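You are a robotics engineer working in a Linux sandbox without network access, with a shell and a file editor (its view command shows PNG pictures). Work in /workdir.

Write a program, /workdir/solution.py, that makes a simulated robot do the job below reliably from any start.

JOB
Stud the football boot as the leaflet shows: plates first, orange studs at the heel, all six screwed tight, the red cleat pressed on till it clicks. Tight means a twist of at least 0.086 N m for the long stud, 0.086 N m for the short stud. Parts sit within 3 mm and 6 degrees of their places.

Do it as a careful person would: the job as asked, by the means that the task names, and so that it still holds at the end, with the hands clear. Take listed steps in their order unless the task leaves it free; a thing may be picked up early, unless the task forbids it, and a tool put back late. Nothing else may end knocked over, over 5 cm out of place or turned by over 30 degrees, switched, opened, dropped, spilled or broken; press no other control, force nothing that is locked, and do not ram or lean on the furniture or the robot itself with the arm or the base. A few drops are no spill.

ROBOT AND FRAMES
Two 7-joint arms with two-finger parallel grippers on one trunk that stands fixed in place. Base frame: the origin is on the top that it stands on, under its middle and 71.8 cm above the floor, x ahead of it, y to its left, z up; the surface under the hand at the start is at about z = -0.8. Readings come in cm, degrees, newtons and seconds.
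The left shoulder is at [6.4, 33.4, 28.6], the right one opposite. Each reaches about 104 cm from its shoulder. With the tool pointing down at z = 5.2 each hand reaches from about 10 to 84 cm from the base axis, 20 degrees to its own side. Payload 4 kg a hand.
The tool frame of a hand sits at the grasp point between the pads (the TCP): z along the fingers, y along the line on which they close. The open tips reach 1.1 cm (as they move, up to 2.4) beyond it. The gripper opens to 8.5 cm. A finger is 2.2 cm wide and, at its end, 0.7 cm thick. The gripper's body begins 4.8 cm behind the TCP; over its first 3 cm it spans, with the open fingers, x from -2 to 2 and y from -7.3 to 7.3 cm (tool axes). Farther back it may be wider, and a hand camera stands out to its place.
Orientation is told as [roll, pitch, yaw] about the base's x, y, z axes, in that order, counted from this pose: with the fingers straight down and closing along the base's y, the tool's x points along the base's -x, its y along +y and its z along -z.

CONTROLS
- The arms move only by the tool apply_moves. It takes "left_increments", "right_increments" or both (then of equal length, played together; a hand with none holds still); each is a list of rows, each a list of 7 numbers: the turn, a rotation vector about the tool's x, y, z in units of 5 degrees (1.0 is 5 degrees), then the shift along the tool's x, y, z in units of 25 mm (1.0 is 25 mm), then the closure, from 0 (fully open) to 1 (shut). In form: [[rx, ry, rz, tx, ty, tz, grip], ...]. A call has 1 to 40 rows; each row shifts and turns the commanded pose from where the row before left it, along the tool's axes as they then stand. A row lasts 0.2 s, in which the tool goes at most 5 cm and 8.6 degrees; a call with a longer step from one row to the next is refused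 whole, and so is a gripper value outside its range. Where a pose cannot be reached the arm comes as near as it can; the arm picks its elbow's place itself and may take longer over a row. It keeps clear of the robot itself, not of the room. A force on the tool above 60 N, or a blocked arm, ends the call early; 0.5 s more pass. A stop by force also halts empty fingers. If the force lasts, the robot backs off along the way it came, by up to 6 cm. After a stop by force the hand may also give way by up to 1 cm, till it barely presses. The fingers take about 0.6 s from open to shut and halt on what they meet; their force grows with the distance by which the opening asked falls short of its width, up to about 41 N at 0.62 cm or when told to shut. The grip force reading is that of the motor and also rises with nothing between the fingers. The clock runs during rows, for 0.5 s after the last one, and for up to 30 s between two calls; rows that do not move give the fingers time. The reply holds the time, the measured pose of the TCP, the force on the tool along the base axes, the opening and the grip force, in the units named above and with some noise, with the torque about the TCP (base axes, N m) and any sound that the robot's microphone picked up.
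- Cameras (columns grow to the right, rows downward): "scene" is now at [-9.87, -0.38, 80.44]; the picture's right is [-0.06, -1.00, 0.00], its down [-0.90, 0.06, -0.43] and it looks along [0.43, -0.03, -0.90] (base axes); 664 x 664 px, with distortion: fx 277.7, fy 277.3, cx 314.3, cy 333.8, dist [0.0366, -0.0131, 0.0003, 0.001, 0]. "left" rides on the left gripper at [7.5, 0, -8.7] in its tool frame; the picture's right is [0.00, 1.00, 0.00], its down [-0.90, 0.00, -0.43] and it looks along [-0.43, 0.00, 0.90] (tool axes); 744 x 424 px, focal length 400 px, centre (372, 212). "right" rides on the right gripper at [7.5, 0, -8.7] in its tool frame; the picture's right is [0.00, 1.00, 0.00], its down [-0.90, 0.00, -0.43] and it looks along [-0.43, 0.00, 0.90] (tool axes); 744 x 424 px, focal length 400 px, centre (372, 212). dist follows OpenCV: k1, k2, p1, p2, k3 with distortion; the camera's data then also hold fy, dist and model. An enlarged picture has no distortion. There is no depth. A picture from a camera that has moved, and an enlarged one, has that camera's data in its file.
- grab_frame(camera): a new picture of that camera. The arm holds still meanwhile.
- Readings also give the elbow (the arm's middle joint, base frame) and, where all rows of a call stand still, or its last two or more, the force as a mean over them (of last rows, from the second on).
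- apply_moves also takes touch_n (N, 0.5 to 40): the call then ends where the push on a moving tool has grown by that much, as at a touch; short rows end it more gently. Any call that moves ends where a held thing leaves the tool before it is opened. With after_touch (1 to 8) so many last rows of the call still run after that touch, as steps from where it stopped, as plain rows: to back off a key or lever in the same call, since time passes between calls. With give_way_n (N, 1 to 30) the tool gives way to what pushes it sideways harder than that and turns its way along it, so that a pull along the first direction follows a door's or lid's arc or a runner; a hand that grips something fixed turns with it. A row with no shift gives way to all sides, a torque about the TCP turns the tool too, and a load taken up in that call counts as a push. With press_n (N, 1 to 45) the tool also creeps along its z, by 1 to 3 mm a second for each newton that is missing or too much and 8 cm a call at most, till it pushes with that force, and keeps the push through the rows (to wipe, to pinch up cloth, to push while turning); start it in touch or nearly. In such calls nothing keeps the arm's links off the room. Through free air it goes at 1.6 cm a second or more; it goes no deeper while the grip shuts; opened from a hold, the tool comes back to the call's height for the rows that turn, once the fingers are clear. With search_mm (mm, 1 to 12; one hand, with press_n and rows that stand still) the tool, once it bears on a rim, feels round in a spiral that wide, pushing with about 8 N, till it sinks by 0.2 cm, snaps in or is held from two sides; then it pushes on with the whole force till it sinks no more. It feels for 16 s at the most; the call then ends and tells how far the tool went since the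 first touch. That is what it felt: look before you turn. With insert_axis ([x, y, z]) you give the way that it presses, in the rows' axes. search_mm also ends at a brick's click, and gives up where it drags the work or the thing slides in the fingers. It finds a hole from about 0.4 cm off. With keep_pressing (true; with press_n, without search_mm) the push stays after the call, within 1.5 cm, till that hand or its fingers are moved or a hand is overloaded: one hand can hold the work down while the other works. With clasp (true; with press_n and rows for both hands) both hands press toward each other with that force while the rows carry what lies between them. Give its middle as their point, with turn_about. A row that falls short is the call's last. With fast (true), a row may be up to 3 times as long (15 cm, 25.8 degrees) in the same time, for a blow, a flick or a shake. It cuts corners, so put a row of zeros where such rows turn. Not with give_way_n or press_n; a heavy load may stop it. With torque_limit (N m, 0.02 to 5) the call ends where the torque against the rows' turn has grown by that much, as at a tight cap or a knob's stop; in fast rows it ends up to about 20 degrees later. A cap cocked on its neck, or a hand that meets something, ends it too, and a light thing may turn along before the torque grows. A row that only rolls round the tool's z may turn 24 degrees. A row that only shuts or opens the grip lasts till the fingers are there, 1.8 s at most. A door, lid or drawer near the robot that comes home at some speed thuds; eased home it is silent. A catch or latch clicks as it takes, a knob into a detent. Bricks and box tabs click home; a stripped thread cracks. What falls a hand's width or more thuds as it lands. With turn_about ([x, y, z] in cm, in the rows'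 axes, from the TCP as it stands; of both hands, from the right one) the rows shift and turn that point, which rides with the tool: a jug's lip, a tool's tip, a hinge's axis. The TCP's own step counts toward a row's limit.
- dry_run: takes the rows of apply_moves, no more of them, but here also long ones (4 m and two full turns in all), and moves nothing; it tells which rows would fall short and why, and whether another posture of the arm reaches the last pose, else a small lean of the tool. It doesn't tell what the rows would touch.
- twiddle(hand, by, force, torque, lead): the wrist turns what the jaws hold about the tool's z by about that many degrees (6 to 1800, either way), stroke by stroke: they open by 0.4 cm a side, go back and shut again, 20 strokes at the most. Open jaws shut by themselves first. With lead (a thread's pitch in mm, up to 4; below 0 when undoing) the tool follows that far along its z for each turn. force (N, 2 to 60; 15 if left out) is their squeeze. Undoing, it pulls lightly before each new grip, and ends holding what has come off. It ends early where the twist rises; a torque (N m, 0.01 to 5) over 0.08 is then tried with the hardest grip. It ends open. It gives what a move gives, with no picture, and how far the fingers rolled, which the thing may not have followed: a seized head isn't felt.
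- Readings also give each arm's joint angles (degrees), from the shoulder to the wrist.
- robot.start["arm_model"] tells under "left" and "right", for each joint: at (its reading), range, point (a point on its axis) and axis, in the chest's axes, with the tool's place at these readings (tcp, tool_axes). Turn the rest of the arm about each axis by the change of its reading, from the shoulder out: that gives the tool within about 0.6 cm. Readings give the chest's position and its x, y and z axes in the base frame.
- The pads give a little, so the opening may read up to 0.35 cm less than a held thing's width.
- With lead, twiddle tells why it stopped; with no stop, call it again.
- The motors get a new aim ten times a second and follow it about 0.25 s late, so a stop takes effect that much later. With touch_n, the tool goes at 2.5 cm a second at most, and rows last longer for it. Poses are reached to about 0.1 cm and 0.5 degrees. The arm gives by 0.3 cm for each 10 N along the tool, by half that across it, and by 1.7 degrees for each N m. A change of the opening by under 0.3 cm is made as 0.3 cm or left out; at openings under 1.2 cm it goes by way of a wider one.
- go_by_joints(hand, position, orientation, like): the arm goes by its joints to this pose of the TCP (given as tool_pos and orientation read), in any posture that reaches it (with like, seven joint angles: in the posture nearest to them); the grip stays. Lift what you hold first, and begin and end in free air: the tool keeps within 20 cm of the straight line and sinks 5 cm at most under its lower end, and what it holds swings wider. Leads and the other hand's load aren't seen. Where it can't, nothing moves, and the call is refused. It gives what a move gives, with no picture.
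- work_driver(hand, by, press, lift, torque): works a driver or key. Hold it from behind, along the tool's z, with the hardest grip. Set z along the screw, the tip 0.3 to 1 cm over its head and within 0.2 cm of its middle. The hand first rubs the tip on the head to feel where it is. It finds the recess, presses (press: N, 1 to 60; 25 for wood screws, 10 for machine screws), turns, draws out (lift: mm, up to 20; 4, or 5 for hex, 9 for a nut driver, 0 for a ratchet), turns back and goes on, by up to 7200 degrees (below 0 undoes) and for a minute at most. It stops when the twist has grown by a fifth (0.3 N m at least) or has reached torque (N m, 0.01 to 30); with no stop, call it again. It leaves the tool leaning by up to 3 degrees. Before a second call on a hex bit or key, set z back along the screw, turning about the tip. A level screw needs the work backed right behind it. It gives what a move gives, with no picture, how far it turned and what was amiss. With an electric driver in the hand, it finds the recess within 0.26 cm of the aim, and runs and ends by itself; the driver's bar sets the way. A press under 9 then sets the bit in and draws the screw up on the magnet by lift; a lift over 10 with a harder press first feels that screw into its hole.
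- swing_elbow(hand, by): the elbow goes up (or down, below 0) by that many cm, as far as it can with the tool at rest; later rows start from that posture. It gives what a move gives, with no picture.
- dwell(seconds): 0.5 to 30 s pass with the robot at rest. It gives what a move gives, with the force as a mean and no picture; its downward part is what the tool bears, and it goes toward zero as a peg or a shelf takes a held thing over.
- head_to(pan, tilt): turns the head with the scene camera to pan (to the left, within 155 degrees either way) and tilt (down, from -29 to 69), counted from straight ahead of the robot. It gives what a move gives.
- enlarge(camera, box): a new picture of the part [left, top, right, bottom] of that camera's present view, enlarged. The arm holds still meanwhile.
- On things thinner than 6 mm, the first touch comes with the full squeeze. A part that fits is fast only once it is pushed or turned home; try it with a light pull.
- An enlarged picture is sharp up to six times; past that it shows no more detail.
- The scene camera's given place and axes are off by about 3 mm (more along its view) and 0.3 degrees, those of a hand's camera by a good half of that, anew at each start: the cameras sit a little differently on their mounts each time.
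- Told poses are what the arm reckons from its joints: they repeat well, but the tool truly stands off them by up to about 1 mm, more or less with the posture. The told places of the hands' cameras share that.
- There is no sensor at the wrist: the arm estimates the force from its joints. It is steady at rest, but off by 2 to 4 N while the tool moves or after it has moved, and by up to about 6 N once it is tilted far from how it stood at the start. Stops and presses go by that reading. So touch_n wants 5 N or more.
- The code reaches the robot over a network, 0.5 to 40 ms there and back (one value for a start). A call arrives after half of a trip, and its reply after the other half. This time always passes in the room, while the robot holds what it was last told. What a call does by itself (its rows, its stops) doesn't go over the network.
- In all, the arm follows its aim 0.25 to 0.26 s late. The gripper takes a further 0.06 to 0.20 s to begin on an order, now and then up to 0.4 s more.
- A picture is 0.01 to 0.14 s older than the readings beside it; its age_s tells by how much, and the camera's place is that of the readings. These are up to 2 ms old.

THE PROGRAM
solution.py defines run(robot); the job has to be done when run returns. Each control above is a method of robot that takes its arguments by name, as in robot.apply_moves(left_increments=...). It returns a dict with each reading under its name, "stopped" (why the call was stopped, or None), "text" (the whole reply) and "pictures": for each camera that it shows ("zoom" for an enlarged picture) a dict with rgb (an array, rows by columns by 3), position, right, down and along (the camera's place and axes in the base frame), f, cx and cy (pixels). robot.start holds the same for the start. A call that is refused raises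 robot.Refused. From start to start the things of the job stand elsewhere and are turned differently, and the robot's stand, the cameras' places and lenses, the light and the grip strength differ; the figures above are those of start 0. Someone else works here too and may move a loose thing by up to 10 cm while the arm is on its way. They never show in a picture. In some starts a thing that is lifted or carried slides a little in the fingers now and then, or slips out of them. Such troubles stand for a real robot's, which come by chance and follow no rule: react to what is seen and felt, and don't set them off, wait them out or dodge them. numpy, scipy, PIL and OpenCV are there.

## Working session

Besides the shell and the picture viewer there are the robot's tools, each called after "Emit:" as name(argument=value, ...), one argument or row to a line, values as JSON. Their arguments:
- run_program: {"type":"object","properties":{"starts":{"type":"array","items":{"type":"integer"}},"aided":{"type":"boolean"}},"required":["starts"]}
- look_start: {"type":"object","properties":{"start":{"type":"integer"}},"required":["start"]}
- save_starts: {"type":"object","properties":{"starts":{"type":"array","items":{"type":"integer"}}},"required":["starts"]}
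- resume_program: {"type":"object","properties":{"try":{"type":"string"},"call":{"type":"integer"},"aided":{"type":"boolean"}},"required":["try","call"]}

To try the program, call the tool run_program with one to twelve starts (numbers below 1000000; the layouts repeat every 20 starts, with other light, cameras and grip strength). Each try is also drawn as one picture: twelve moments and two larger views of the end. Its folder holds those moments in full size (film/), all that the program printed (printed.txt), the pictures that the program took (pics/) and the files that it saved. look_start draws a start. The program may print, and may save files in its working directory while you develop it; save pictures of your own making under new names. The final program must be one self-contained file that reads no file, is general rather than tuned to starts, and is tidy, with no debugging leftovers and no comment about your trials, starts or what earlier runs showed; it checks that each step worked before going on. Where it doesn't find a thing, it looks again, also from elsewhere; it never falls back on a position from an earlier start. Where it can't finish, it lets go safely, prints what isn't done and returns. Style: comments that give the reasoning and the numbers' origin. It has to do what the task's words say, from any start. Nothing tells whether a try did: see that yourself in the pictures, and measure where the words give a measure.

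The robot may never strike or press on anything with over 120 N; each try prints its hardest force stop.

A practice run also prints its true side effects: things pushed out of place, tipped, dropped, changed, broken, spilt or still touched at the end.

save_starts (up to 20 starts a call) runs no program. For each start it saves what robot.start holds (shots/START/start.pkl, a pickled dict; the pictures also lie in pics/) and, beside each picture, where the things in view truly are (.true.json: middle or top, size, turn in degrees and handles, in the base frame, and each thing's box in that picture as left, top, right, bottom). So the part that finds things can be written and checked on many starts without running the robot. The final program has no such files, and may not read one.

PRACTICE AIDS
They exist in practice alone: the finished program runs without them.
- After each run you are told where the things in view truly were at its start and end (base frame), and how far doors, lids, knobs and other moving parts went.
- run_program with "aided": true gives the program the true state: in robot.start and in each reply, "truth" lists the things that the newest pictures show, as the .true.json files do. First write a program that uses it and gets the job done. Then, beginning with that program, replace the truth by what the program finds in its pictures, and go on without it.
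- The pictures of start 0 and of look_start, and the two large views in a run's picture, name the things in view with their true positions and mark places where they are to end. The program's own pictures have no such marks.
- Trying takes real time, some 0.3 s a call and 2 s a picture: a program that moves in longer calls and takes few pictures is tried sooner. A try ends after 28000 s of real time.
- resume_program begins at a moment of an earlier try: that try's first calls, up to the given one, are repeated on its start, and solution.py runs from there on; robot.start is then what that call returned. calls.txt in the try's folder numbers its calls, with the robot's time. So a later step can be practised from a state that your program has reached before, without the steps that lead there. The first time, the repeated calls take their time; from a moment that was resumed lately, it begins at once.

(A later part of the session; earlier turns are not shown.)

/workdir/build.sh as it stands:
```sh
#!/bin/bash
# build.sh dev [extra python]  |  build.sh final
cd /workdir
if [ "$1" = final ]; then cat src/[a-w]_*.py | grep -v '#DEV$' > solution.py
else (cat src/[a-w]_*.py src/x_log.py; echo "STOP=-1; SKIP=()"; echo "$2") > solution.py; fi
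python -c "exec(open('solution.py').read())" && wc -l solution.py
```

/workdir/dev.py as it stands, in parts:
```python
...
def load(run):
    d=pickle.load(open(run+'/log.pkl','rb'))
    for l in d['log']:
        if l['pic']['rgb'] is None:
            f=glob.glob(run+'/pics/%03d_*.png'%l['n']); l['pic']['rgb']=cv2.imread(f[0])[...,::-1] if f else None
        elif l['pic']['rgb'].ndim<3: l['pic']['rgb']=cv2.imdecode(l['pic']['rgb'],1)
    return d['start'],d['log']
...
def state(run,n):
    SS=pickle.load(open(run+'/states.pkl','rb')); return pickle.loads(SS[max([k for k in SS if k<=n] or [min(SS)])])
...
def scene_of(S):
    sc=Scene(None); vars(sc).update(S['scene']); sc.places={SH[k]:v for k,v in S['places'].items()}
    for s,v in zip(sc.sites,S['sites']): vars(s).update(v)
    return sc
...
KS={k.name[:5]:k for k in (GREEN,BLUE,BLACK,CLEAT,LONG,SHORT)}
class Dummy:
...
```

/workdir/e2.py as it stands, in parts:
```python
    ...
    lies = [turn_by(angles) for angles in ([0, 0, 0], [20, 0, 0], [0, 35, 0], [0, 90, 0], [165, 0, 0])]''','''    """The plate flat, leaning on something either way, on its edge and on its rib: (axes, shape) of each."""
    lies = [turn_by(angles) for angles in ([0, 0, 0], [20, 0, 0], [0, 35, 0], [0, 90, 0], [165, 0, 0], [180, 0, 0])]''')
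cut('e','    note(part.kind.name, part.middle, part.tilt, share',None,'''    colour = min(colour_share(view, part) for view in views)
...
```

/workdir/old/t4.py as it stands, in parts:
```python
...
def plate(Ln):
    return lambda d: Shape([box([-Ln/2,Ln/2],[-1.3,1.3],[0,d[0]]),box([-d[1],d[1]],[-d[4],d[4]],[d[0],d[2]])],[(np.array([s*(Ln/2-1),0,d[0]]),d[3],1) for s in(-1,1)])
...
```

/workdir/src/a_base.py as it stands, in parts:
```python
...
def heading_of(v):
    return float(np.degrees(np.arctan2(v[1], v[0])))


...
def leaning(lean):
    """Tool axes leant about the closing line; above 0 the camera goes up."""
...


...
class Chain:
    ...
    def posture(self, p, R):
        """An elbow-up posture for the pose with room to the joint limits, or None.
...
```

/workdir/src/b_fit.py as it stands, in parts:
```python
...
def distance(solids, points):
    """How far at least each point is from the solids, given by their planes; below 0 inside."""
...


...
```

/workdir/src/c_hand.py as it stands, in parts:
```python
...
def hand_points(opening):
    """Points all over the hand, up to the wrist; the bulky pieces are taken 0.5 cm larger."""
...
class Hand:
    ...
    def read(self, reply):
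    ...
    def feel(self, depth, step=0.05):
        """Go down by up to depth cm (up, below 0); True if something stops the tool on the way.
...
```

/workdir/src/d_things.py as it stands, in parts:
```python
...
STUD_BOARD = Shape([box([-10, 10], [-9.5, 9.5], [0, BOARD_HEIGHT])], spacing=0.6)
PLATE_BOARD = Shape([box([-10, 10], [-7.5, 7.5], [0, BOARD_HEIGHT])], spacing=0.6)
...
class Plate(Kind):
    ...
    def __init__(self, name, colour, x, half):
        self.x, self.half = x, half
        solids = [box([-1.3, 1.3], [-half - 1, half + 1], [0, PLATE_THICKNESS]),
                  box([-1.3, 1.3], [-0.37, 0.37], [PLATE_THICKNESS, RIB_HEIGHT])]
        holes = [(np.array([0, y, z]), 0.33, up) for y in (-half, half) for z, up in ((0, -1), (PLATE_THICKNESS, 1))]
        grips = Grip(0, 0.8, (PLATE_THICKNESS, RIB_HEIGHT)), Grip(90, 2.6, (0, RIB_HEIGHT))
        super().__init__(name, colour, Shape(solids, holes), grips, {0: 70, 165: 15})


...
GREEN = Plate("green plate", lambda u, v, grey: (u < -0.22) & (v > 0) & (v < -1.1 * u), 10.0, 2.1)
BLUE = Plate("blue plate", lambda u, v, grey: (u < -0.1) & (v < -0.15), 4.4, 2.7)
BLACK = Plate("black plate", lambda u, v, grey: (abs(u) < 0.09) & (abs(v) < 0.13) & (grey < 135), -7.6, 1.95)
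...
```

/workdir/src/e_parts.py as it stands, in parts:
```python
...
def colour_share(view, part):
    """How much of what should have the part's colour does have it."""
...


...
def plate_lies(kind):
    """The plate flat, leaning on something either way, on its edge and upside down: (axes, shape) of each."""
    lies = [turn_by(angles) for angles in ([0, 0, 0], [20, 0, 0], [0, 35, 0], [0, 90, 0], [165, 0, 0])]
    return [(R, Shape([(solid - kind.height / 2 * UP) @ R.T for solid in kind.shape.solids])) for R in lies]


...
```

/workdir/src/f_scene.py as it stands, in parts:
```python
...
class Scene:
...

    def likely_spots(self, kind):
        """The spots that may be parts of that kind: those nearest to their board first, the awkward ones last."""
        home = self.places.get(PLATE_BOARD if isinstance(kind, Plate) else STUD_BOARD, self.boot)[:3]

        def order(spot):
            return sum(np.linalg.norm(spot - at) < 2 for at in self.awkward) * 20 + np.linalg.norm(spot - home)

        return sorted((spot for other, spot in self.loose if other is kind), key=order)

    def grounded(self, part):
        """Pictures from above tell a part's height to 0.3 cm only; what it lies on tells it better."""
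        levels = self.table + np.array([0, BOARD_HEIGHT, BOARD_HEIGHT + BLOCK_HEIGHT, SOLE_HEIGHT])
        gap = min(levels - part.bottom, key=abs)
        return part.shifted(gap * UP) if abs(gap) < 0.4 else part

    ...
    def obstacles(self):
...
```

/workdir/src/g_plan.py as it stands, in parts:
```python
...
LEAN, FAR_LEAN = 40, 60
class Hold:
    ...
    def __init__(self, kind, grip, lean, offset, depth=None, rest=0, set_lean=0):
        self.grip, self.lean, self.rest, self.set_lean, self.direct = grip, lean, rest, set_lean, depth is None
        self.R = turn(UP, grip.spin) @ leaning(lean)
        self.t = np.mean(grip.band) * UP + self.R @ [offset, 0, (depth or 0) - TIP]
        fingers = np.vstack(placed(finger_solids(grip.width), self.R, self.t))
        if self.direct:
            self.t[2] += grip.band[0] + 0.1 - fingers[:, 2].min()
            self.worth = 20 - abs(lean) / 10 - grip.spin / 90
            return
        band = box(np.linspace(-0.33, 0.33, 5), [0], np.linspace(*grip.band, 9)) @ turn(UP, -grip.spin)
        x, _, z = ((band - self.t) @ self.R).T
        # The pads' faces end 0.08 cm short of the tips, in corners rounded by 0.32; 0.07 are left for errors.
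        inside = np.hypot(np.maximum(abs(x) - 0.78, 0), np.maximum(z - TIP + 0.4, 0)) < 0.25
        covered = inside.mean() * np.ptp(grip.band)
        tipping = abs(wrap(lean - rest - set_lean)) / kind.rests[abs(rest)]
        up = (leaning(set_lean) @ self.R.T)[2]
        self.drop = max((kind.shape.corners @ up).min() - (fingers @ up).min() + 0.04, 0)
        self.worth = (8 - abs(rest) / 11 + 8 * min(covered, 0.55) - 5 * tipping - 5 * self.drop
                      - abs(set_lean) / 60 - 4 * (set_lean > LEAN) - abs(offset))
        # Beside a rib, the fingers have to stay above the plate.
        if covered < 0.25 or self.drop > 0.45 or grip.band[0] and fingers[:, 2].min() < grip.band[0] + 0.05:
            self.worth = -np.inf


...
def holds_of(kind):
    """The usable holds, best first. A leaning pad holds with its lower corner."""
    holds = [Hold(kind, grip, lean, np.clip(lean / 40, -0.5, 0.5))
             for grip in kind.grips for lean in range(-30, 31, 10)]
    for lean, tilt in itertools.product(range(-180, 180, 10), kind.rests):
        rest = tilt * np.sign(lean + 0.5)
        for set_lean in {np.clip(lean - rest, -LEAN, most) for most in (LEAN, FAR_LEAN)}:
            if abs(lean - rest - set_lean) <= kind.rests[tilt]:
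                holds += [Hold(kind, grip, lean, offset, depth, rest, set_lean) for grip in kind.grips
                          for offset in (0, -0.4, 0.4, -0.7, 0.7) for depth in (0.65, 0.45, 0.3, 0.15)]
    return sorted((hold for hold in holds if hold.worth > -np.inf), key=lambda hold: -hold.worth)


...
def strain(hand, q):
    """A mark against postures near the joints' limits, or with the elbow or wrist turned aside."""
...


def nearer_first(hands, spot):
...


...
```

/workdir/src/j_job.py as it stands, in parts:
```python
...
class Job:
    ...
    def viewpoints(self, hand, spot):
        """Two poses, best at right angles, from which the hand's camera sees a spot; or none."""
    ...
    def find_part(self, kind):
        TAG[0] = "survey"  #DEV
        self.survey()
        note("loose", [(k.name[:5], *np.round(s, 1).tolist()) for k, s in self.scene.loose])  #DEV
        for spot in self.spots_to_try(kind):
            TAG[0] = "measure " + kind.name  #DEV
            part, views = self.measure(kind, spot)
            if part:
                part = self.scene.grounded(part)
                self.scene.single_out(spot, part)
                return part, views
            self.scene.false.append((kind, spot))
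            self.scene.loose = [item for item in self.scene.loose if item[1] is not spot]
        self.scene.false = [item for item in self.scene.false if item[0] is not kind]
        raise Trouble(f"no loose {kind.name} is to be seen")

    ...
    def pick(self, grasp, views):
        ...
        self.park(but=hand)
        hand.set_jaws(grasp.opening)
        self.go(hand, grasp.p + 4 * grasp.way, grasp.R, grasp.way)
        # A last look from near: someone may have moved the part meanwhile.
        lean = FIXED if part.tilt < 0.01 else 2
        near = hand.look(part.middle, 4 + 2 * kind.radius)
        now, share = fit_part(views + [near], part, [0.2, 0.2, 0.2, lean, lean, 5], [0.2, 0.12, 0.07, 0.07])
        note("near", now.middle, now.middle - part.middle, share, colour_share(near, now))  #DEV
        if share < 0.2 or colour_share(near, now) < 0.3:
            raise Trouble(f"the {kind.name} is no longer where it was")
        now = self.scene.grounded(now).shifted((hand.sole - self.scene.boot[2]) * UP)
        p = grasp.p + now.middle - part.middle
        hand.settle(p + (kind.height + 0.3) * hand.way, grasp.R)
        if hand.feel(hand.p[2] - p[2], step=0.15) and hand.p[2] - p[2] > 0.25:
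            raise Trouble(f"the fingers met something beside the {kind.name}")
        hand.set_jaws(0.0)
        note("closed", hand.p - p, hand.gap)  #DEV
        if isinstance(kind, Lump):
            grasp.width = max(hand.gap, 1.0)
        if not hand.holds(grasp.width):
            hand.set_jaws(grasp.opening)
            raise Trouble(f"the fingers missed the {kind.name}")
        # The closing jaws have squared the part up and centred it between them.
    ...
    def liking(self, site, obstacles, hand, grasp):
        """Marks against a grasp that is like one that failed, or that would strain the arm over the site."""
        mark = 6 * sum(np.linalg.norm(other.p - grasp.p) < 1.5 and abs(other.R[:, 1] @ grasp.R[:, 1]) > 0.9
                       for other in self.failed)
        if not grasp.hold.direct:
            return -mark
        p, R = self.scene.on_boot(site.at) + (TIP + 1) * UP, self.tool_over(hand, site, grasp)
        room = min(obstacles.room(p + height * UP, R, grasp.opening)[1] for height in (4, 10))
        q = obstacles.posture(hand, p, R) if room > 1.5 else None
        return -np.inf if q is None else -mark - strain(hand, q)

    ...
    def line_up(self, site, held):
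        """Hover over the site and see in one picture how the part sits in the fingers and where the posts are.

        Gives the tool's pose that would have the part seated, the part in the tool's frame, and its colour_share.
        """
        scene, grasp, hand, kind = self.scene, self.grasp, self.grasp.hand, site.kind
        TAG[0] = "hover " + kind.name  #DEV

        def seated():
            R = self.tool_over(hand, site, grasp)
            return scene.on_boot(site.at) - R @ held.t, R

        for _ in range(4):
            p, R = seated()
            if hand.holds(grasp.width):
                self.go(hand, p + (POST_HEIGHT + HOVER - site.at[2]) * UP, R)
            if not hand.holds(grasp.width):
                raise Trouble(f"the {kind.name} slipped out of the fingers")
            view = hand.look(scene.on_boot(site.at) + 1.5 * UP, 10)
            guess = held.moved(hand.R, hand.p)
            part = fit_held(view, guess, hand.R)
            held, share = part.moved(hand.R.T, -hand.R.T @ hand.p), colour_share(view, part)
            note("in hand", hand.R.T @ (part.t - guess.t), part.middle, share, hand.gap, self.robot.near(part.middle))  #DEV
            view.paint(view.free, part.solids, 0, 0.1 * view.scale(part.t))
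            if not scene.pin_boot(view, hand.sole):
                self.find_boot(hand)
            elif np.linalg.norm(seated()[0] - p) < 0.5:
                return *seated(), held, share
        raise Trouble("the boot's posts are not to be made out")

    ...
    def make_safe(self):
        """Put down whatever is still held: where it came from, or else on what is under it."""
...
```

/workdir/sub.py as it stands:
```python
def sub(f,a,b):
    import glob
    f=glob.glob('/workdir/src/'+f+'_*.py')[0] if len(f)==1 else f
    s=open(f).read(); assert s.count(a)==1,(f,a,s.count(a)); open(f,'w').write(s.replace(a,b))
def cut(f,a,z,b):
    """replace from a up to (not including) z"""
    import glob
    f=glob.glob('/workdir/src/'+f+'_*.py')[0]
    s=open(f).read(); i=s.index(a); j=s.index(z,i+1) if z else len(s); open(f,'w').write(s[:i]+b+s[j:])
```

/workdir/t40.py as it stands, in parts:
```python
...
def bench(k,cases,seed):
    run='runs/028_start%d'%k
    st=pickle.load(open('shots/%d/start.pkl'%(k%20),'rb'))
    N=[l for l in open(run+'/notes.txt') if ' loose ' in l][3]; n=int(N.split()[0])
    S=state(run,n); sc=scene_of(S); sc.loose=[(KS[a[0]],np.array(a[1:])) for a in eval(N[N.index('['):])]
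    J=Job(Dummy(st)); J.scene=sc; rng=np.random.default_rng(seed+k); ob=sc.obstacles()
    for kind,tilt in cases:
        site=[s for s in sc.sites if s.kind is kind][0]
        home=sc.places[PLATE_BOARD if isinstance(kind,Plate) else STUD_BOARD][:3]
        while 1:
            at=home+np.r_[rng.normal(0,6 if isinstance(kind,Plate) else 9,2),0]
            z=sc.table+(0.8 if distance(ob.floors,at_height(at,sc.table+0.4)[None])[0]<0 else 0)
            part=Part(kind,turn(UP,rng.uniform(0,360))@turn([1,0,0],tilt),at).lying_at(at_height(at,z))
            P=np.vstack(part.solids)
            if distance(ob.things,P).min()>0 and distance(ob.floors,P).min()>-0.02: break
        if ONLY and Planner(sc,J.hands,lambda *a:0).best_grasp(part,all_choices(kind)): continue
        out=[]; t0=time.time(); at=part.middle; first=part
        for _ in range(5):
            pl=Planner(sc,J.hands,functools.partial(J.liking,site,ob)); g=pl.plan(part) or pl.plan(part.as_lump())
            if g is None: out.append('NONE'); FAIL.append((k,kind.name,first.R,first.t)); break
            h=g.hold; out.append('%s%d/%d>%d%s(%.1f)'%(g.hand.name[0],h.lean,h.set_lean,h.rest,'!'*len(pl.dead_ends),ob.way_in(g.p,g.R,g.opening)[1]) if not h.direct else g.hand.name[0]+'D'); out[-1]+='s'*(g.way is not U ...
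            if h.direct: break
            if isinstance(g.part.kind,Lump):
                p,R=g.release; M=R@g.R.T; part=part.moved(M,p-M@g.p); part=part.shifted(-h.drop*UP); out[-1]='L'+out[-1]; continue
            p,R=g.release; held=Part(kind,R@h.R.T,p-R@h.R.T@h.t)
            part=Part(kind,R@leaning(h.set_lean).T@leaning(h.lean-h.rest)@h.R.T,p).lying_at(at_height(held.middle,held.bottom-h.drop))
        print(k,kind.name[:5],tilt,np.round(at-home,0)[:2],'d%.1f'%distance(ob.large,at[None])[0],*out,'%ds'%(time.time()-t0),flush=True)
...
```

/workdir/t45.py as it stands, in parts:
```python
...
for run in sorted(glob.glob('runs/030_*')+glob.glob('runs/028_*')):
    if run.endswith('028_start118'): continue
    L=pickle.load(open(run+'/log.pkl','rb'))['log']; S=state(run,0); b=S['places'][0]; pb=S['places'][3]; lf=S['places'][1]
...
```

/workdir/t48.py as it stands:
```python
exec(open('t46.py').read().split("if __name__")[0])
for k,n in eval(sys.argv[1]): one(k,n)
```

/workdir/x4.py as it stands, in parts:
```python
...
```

View /workdir/pics/a.png

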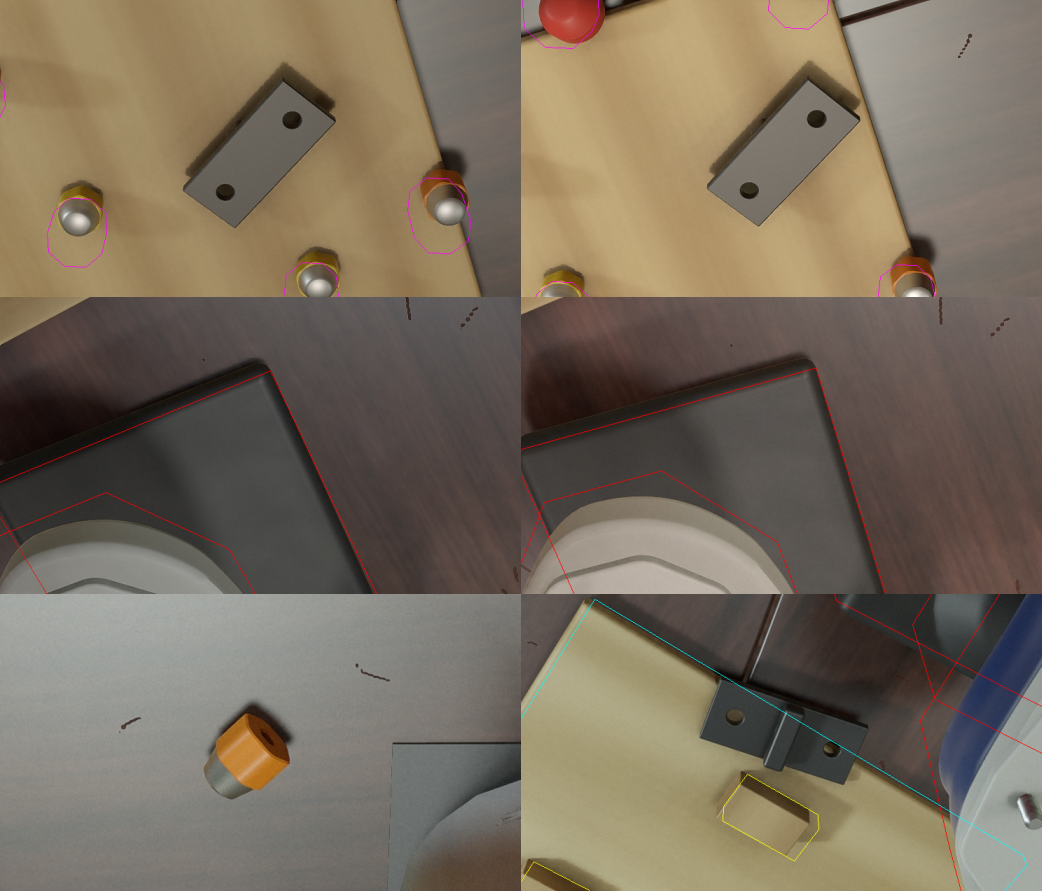

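```bash
cd /workdir && python - <<'E'
from sub import *
sub('e',', [165, 0, 0])]',', [180, 0, 0])]')
sub('d','{0: 70, 165: 15}','{0: 70, 180: 15}')
sub('g','''        self.drop = max((kind.shape.corners @ up).min() - (fingers @ up).min() + 0.04, 0)
''','''        lowest = (hand_points(grip.width) @ leaning(set_lean)[2]).min() + self.t @ up
        self.drop = max((kind.shape.corners @ up).min() - lowest + 0.04, 0)
''')
sub('g','4 * (set_lean > LEAN)','4 * (abs(set_lean) > LEAN)')
sub('g','{np.clip(lean - rest, -LEAN, most) for most in (LEAN, FAR_LEAN)}','{np.clip(lean - rest, *span) for span in ((-LEAN, LEAN), (10 - FAR_LEAN, FAR_LEAN))}')
sub('j','''            if part:
                part = self''','''            # The edge of the boot's black stand can pass for the black plate.
            if part and distance(self.scene.obstacles().large, part.middle[None])[0] > 0.4:
                part = self''')
E
python t48.py "[(118,315),(118,489),(118,534)]"; export OMP_NUM_THREADS=1 OPENBLAS_NUM_THREADS=1; (python t40.py 1 "[(BLACK,180),(BLUE,180),(GREEN,180),(LONG,90),(SHORT,180)]" 102 104 105 > o1.txt 2>&1 & python t40.py 1 "[(BLACK,180),(BLUE,180),(GREEN,180),(CLEAT,180),(SHORT,115)]" 106 108 111 > o2.txt 2>&1; wait); cat o1.txt o2.txt
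```

```text
118 315 black [29.7  1.2  1.4] t176/180 err0.1 sh0.78 bot0.7 d12.3 [] r g90 140/-40>180 (1.3) w-7 3s
118 489 black [32.8  4.2  1.4] t178/180 err0.1 sh0.59 bot0.7 d9.5 [] r g90 -120/-50>0 (0.4) w-2 0s
118 534 black [35.7  1.   1.4] t179/180 err0.1 sh0.67 bot0.6 d12.2 [] r g90 160/-20>180 (1.6) w-5 2s
Traceback (most recent call last):
  File "/workdir/t40.py", line 34, in <module>
    for k in map(int,sys.argv[3:]): bench(k,cases,seed)
                                    ~~~~~^^^^^^^^^^^^^^
  File "/workdir/t40.py", line 28, in bench
    p,R=g.release; held=Part(kind,R@h.R.T,p-R@h.R.T@h.t)
    ^^^
ValueError: too many values to unpack (expected 2)
Traceback (most recent call last):
  File "/workdir/t40.py", line 34, in <module>
    for k in map(int,sys.argv[3:]): bench(k,cases,seed)
                                    ~~~~~^^^^^^^^^^^^^^
  File "/workdir/t40.py", line 28, in bench
    p,R=g.release; held=Part(kind,R@h.R.T,p-R@h.R.T@h.t)
    ^^^
ValueError: too many values to unpack (expected 2)
```

```bash
cd /workdir && sed -i 's/p,R=g.release/p,R,_=g.release/g' t40.py; export OMP_NUM_THREADS=1 OPENBLAS_NUM_THREADS=1; (python t40.py 1 "[(BLACK,180),(BLUE,180),(GREEN,180),(LONG,90),(SHORT,180)]" 102 104 105 > o1.txt 2>&1 & python t40.py 1 "[(BLACK,180),(BLUE,180),(GREEN,180),(CLEAT,180),(SHORT,115)]" 106 108 111 > o2.txt 2>&1; wait); cat o1.txt o2.txt; grep -E "^(54[4-9]|56[0-5]) " runs/030_start201/trace.txt | cut -c1-420 | tail -4
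```

```text
102 black 180 [ 7. -8.] d7.1 l-180/0>-180(2.6) r-120/-50>0(1.1) rD 4s
102 blue  180 [ 5. -9.] d5.1 NONE 0s
102 green 180 [-3.  4.] d16.1 l160/-20>180(8.7) r-120/-50>0(1.1) rD 4s
102 long  90 [2. 4.] d9.7 Lr0/0>0(1.1) l-60/-40>0(1.3) lD 14s
102 short 180 [-2. -0.] d13.8 r140/25>115(0.5) l-60/-40>0(2.7) lD 11s
104 black 180 [-0.  7.] d19.3 l-120/-50>0(1.3) lD 1s
104 blue  180 [-0. -1.] d10.7 NONE 0s
104 green 180 [0. 5.] d16.9 l170/-10>180(6.4) l-120/-50>0(2.4) lD 3s
104 long  90 [-18.  -6.] d2.1 r150/35>115(0.3) r-60/-40>0(0.8) rD 12s
104 short 180 [-12.   4.] d11.0 r140/25>115(0.7) r70/40>0(1.8) rD 11s
105 black 180 [17.  3.] d9.2 l-180/0>-180(0.6) r-120/-50>0(0.5) rD 4s
105 blue  180 [ 6. -9.] d4.8 NONE 0s
105 green 180 [-10.  -3.] d8.4 l160/-20>180(2.0) r-120/-50>0(2.6) rD 4s
105 long  90 [3. 8.] d6.7 r70/40>0(0.6)s rD 3s
105 short 180 [ 2. -1.] d10.6 r-130/-40>-90(1.8) r50/40>0(2.0) rD 6s
106 black 180 [11. -9.] d5.5 l-180/0>-180(1.6) r-120/-50>0(0.6) rD 5s
106 blue  180 [-4. 10.] d9.0 l150/-30>180(6.9) r-120/-50>0(1.3) rD 5s
106 green 180 [-4. 10.] d9.1 l150/-30>180(6.5) r-120/-50>0(1.3) rD 4s
106 red c 180 [ -3. -18.] d17.0 r150/24>126(0.7) r-70/-40>0(2.1) rD 11s
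106 short 115 [4. 4.] d8.7 r110/20>90(0.4) r50/40>0(2.7) rD 9s
108 black 180 [5. 7.] d18.2 NONE 0s
108 blue  180 [2. 1.] d13.3 l160/-20>180(5.2) l-120/-50>0(2.4) lD 2s
108 green 180 [-0.  5.] d14.7 l150/-30>180(5.7) l-180/0>-180!(1.9) r-120/-50>0(1.2) rD 5s
108 red c 180 [ 4. 13.] d2.6 r160/34>126(1.5) r80/40>0(1.0) rD 7s
108 short 115 [ 1. -1.] d10.7 r110/20>90(0.2) r50/40>0(0.9) rD 9s
111 black 180 [-8.  6.] d8.9 l150/-30>180(0.3) r-120/-50>0(2.5) rD 3s
111 blue  180 [ 1. -6.] d7.7 l160/-20>180(3.0) r-120/-50>0(2.5) rD 3s
111 green 180 [-1. -8.] d4.9 NONE 0s
111 red c 180 [-16.   1.] d11.6 r140/14>126(1.9) r80/40>0(4.0) rD 8s
111 short 115 [ 5. 16.] d1.8 r-130/-40>-90(0.3) r-60/-40>0(3.2) rD 8s
562 979.0 apply r 21  [35.66,-62.73,37.93] [0.3,-0.1,134.8] F [-1.3,0.6,0.7] T 0.03 g 8.51 0.1 q [-17,16,40,77,-10,90,10] short [38.5,-31.6,0.7] y170.0 t90 
563 979.9 apply l 2  [35.7,62.7,38.02] [-0.1,0.2,-135.0] F [1.1,-1.2,-0.7] T 0.27 g 2.69 0.0 q [-43,14,3,76,-1,89,1] lamp  [62.1,48.9,34.3] yNone tNone 
564 987.1 apply l 33  [11.16,-23.26,33.06] [15.3,8.6,137.0] F [-0.3,-0.7,-2.1] T 0.12 g 2.69 0.1 q [58,28,-38,74,14,66,-50] green [24.3,-5.7,15.5] y-85.0 t0 
565 988.4 apply l 10  [11.22,-23.21,22.96] [15.3,8.5,137.1] F [-0.8,-0.5,-0.2] T 0.15 g 2.69 0.1 q [59,32,-35,87,17,50,-52] long  [11.3,-24.1,0.7] y45.0 t90 ['left hand out of reach,approached as far as the arm can: row 4 (row 4: the arm would meet the other arm; short by 1.5 cm and 0.0 degrees)']
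```

```bash
cd /workdir && grep -h -B1 "no longer" runs/030_*/notes.txt runs/028_*/notes.txt | grep near | cut -c1-100; grep -h " near " runs/030_*/notes.txt runs/028_*/notes.txt | awk '{print $(NF-1), $NF}' | sort -n | head -24 | tr '\n' ';'; echo; grep -h " near " runs/030_*/notes.txt runs/028_*/notes.txt | awk '{print $NF,$(NF-1)}' | sort -n | head -14 | tr '\n' ';'; grep -E "^(24[0-7]) " runs/030_start219/trace.txt | cut -c1-150; grep -E "^2(36|4[0-7]) " runs/030_start219/notes.txt | cut -c1-330
```

```text
265 492s near [40.04 -4.9 9.37] [ 0.05 -0.08 0.02] 0.18 0.24
319 602s near [36.5 53.44 2.69] [-0.01 0.01 0.22] 0.1 0.99
333 627s near [36.36 53.63 1.95] [-0.04 0.03 0.18] 0.09 1.0
394 751s near [36.22 56.33 2.17] [0. 0. 0.01] 0.1 1.0
502 960s near [43.87 40.46 1.17] [ 0.01 0. -0.01] 0.25 0.2
200 369s near [36. 14.04 0.2 ] [ 0. -0. -0.03] 0.16 0.95
240 452s near [36.06 14.06 0.23] [ 0. -0. -0.] 0.18 0.95
721 1444s near [ 33.72 -17.3 0.41] [-0. -0. -0.09] 0.01 0.0
816 1402s near [ 22.9 -23.48 1.39] [0. 0. 0.01] 0.0 0.0
206 370s near [ 38.91 -25.61 0.82] [-0. -0. -0.] 0.0 0.0
325 597s near [ 33.78 -16.48 0.75] [ 0. 0. -0.] 0.0 0.0
586 1116s near [ 34.69 -13.02 1.32] [-0. -0. 0.] 0.05 0.0
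0.0 0.0;0.0 0.0;0.0 0.0;0.01 0.0;0.05 0.0;0.09 1.0;0.1 0.99;0.1 1.0;0.16 0.95;0.18 0.24;0.18 0.95;0.21 0.51;0.21 0.88;0.22 0.93;0.24 0.84;0.25 0.2;0.25 0.88;0.26 0.96;0.29 0.88;0.31 0.35;0.33 0.95;0.34 0.87;0.34 0.94;0.35 0.9;
0.0 0.0;0.0 0.0;0.0 0.0;0.0 0.01;0.0 0.05;0.2 0.25;0.24 0.18;0.32 0.55;0.35 0.31;0.51 0.21;0.55 0.59;0.55 0.81;0.58 0.76;0.58 0.76;240 enlarge left pick black plate
241 448.5 apply l 3  [30.51,21.93,5.72] [-0.2,-20.0,-170.5] F [0.0,0.4,3.9] T -0.34 g 3.55 0.1 q [17,34,3,122,-14,43,-12] black [30.1,21.8,1.1] y-80.0
242 449.4 apply l 2  [30.51,21.92,5.34] [-0.3,-20.0,-170.5] F [-1.5,0.9,1.9] T -0.27 g 3.55 0.2 q [17,34,3,122,-14,43,-12] black [30.1,21.8,1.1] y-80.
243 450.3 apply l 2  [30.47,21.94,5.02] [-0.3,-20.0,-170.5] F [-0.2,1.4,1.4] T -0.11 g 3.55 0.1 q [17,35,3,122,-14,42,-12] black [30.1,21.8,1.1] y-80.
244 451.2 apply l 2  [30.53,21.92,4.75] [-0.3,-20.0,-170.5] F [-0.5,1.2,2.0] T -0.16 g 3.55 0.1 q [17,35,3,122,-14,42,-12] black [30.1,21.8,1.1] y-80.
245 452.1 apply l 2  [30.51,21.94,4.53] [-0.3,-20.0,-170.5] F [-0.2,0.1,1.3] T -0.31 g 3.55 0.2 q [17,36,2,122,-14,41,-12] black [30.1,21.8,1.1] y-80.
246 453.6 apply l 10 {'touch_n': 5} [30.47,21.91,4.27] [-0.3,-20.0,-170.5] F [1.6,2.4,2.1] T -0.14 g 3.55 0.6 q [17,36,2,123,-14,41,-12] black [30.1,2
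247 455.2 apply l 22 {'touch_n': 5} [30.46,21.91,4.27] [-0.3,-20.0,-170.5] F [1.3,2.4,2.0] T -0.13 g 3.55 0.3 q [17,36,2,123,-14,41,-12] black [30.1,2
236 439s [((1.74), 2), ((1.74), 2), ((1.74), 2), ((1.74), 2), ((1.73), 2), ((1.73), 2), ((0.92), 83)]
236 439s black plate [30.13 21.87 1.08] 0.0 0.86 0.87
236 439s grasp left [30.49 21.93 3.19] [-0.34 -0.06 -0.94] [ 0.93 0.15 -0.34] 16.3 3.6 {'lean': -20, 'rest': 0, 'set_lean': 0, 'direct': True, 't': ([-0. , -0.37, 2.68]), 'worth': 17.0} ((0.10000000307195456), (1.8971085376077212)) (([30.49, 21.93, 3.19]), ([-0.34, -0.06, -0.94]))
240 447s near [30.13 21.87 1.1 ] [ 0. -0.01 0.04] 0.76 0.93
247 455s TROUBLE the fingers met something beside the black plate
247 455s STATE fit
```

```bash
cd /workdir && python - <<'E'
from sub import *
sub('j','if share < 0.2 or colour_share(near, now) < 0.3:','if share < 0.13 or colour_share(near, now) < 0.3:')
sub('j','''        if hand.feel(hand.p[2] - p[2], step=0.15) and hand.p[2] - p[2] > 0.25:
''','''        # Where the fingers have been stopped short before, a shallower hold has to do.
        short = 0.45 if self.scene.setbacks(part.middle) else 0.25
        if hand.feel(hand.p[2] - p[2], step=0.15) and hand.p[2] - p[2] > short:
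''')
cut('f','    def likely_spots','    def grounded','''    def setbacks(self, spot):
        return sum(np.linalg.norm(spot - at) < 2 for at in self.awkward)

    def likely_spots(self, kind):
        """The spots that may be parts of that kind: those nearest to their board first, the awkward ones last."""
        home = self.places.get(PLATE_BOARD if isinstance(kind, Plate) else STUD_BOARD, self.boot)[:3]
        return sorted((spot for other, spot in self.loose if other is kind),
                      key=lambda spot: 20 * self.setbacks(spot) + np.linalg.norm(spot - home))

''')
sub('j','''        mark = 6 * sum(np.linalg.norm(other.p - grasp.p) < 1.5 and abs(other.R[:, 1] @ grasp.R[:, 1]) > 0.9
                       for other in self.failed)
''','''        mark = sum(4 * (abs(other.R[:, 1] @ grasp.R[:, 1]) > 0.9) + 3 * (other.R[:, 2] @ grasp.R[:, 2] > 0.97)
                   for other in self.failed if np.linalg.norm(other.part.middle - grasp.part.middle) < 1.5)
''')
sub('j','''        for _ in range(4):
            try:
                self.make_safe()''','''        for _ in range(5):
            try:
                self.make_safe()''')
E
cat > t49.py <<'E'
exec(open('dev.py').read())
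note=lambda *a:None
for run in sorted(glob.glob('runs/030_*')+glob.glob('runs/028_*')):
    if run.endswith('028_start118'): continue
    k=int(run.split('start')[1]); st=pickle.load(open('shots/%d/start.pkl'%(k%20),'rb'))
    N=[l for l in open(run+'/notes.txt') if ' loose ' in l][0]; n=int(N.split()[0])
    sc=scene_of(state(run,n)); sc.loose=[(KS[a[0]],np.array(a[1:])) for a in eval(N[N.index('['):])]
    J=Job(Dummy(st)); J.scene=sc; row=[]
    for kind in (GREEN,BLUE,BLACK):
        spot=sc.likely_spots(kind)[0]; h=nearer_first(J.hands,spot)[0]; V=J.viewpoints(h,spot)
        row.append([(round(heading_of(-R[:,0])),round(float(strain(h,h.chain.posture(p,R))),1)) for p,R in V])
    print(k,row)
E
python t49.py
```

```text
0 [[(120, 0.1), (-160, 0.1)], [(40, 0.3), (120, 0.1)], [(100, 0.1), (180, 0.1)]]
102 [[(140, 0.1), (-140, 0.1)], [(40, 0.3), (120, 0.1)], [(140, 0.0), (-140, 0.1)]]
104 [[(140, 0.1), (-140, 0.1)], [(40, 0.3), (120, 0.1)], [(140, 0.0), (-140, 0.1)]]
105 [[(140, 0.1), (-140, 0.1)], [(40, 0.3), (120, 0.1)], [(140, 0.0), (-140, 0.1)]]
106 [[(120, 0.1), (-160, 0.1)], [(120, 0.1), (-160, 0.1)], [(120, 0.0), (-160, 0.1)]]
108 [[(140, 0.1), (-140, 0.1)], [(-120, 0.1), (-40, 0.3)], [(140, 0.0), (-140, 0.1)]]
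111 [[(140, 0.1), (-140, 0.1)], [(-120, 0.1), (-40, 0.3)], [(120, 0.1), (-160, 0.1)]]
112 [[(120, 0.1), (-160, 0.1)], [(40, 0.3), (120, 0.1)], [(140, 0.0), (-140, 0.1)]]
119 [[(140, 0.1), (-140, 0.1)], [(40, 0.3), (120, 0.1)], [(120, 0.1), (-160, 0.1)]]
118 [[(140, 0.1), (-140, 0.1)], [(-120, 0.1), (-40, 0.3)], [(120, 0.1), (-160, 0.1)]]
201 [[(120, 0.1), (-160, 0.0)], [(40, 0.3), (120, 0.1)], [(120, 0.1), (-160, 0.1)]]
202 [[(140, 0.1), (-140, 0.1)], [(40, 0.3), (120, 0.1)], [(140, 0.0), (-140, 0.1)]]
205 [[(120, 0.1), (-160, 0.1)], [(40, 0.3), (120, 0.1)], [(120, 0.0), (-160, 0.1)]]
207 [[(120, 0.1), (-160, 0.1)], [(140, 0.1), (-140, 0.1)], [(120, 0.1), (-160, 0.1)]]
211 [[(140, 0.1), (-140, 0.1)], [(-120, 0.1), (-40, 0.3)], [(120, 0.1), (-160, 0.1)]]
214 [[(140, 0.1), (-140, 0.1)], [(40, 0.3), (120, 0.1)], [(140, 0.0), (-140, 0.1)]]
219 [[(140, 0.1), (-140, 0.1)], [(40, 0.3), (120, 0.1)], [(120, 0.1), (-160, 0.1)]]
```

```bash
cd /workdir && cp -r src old/src_031 && ./build.sh dev "$(cat x4.py)"
```

```text
2228 solution.py
```

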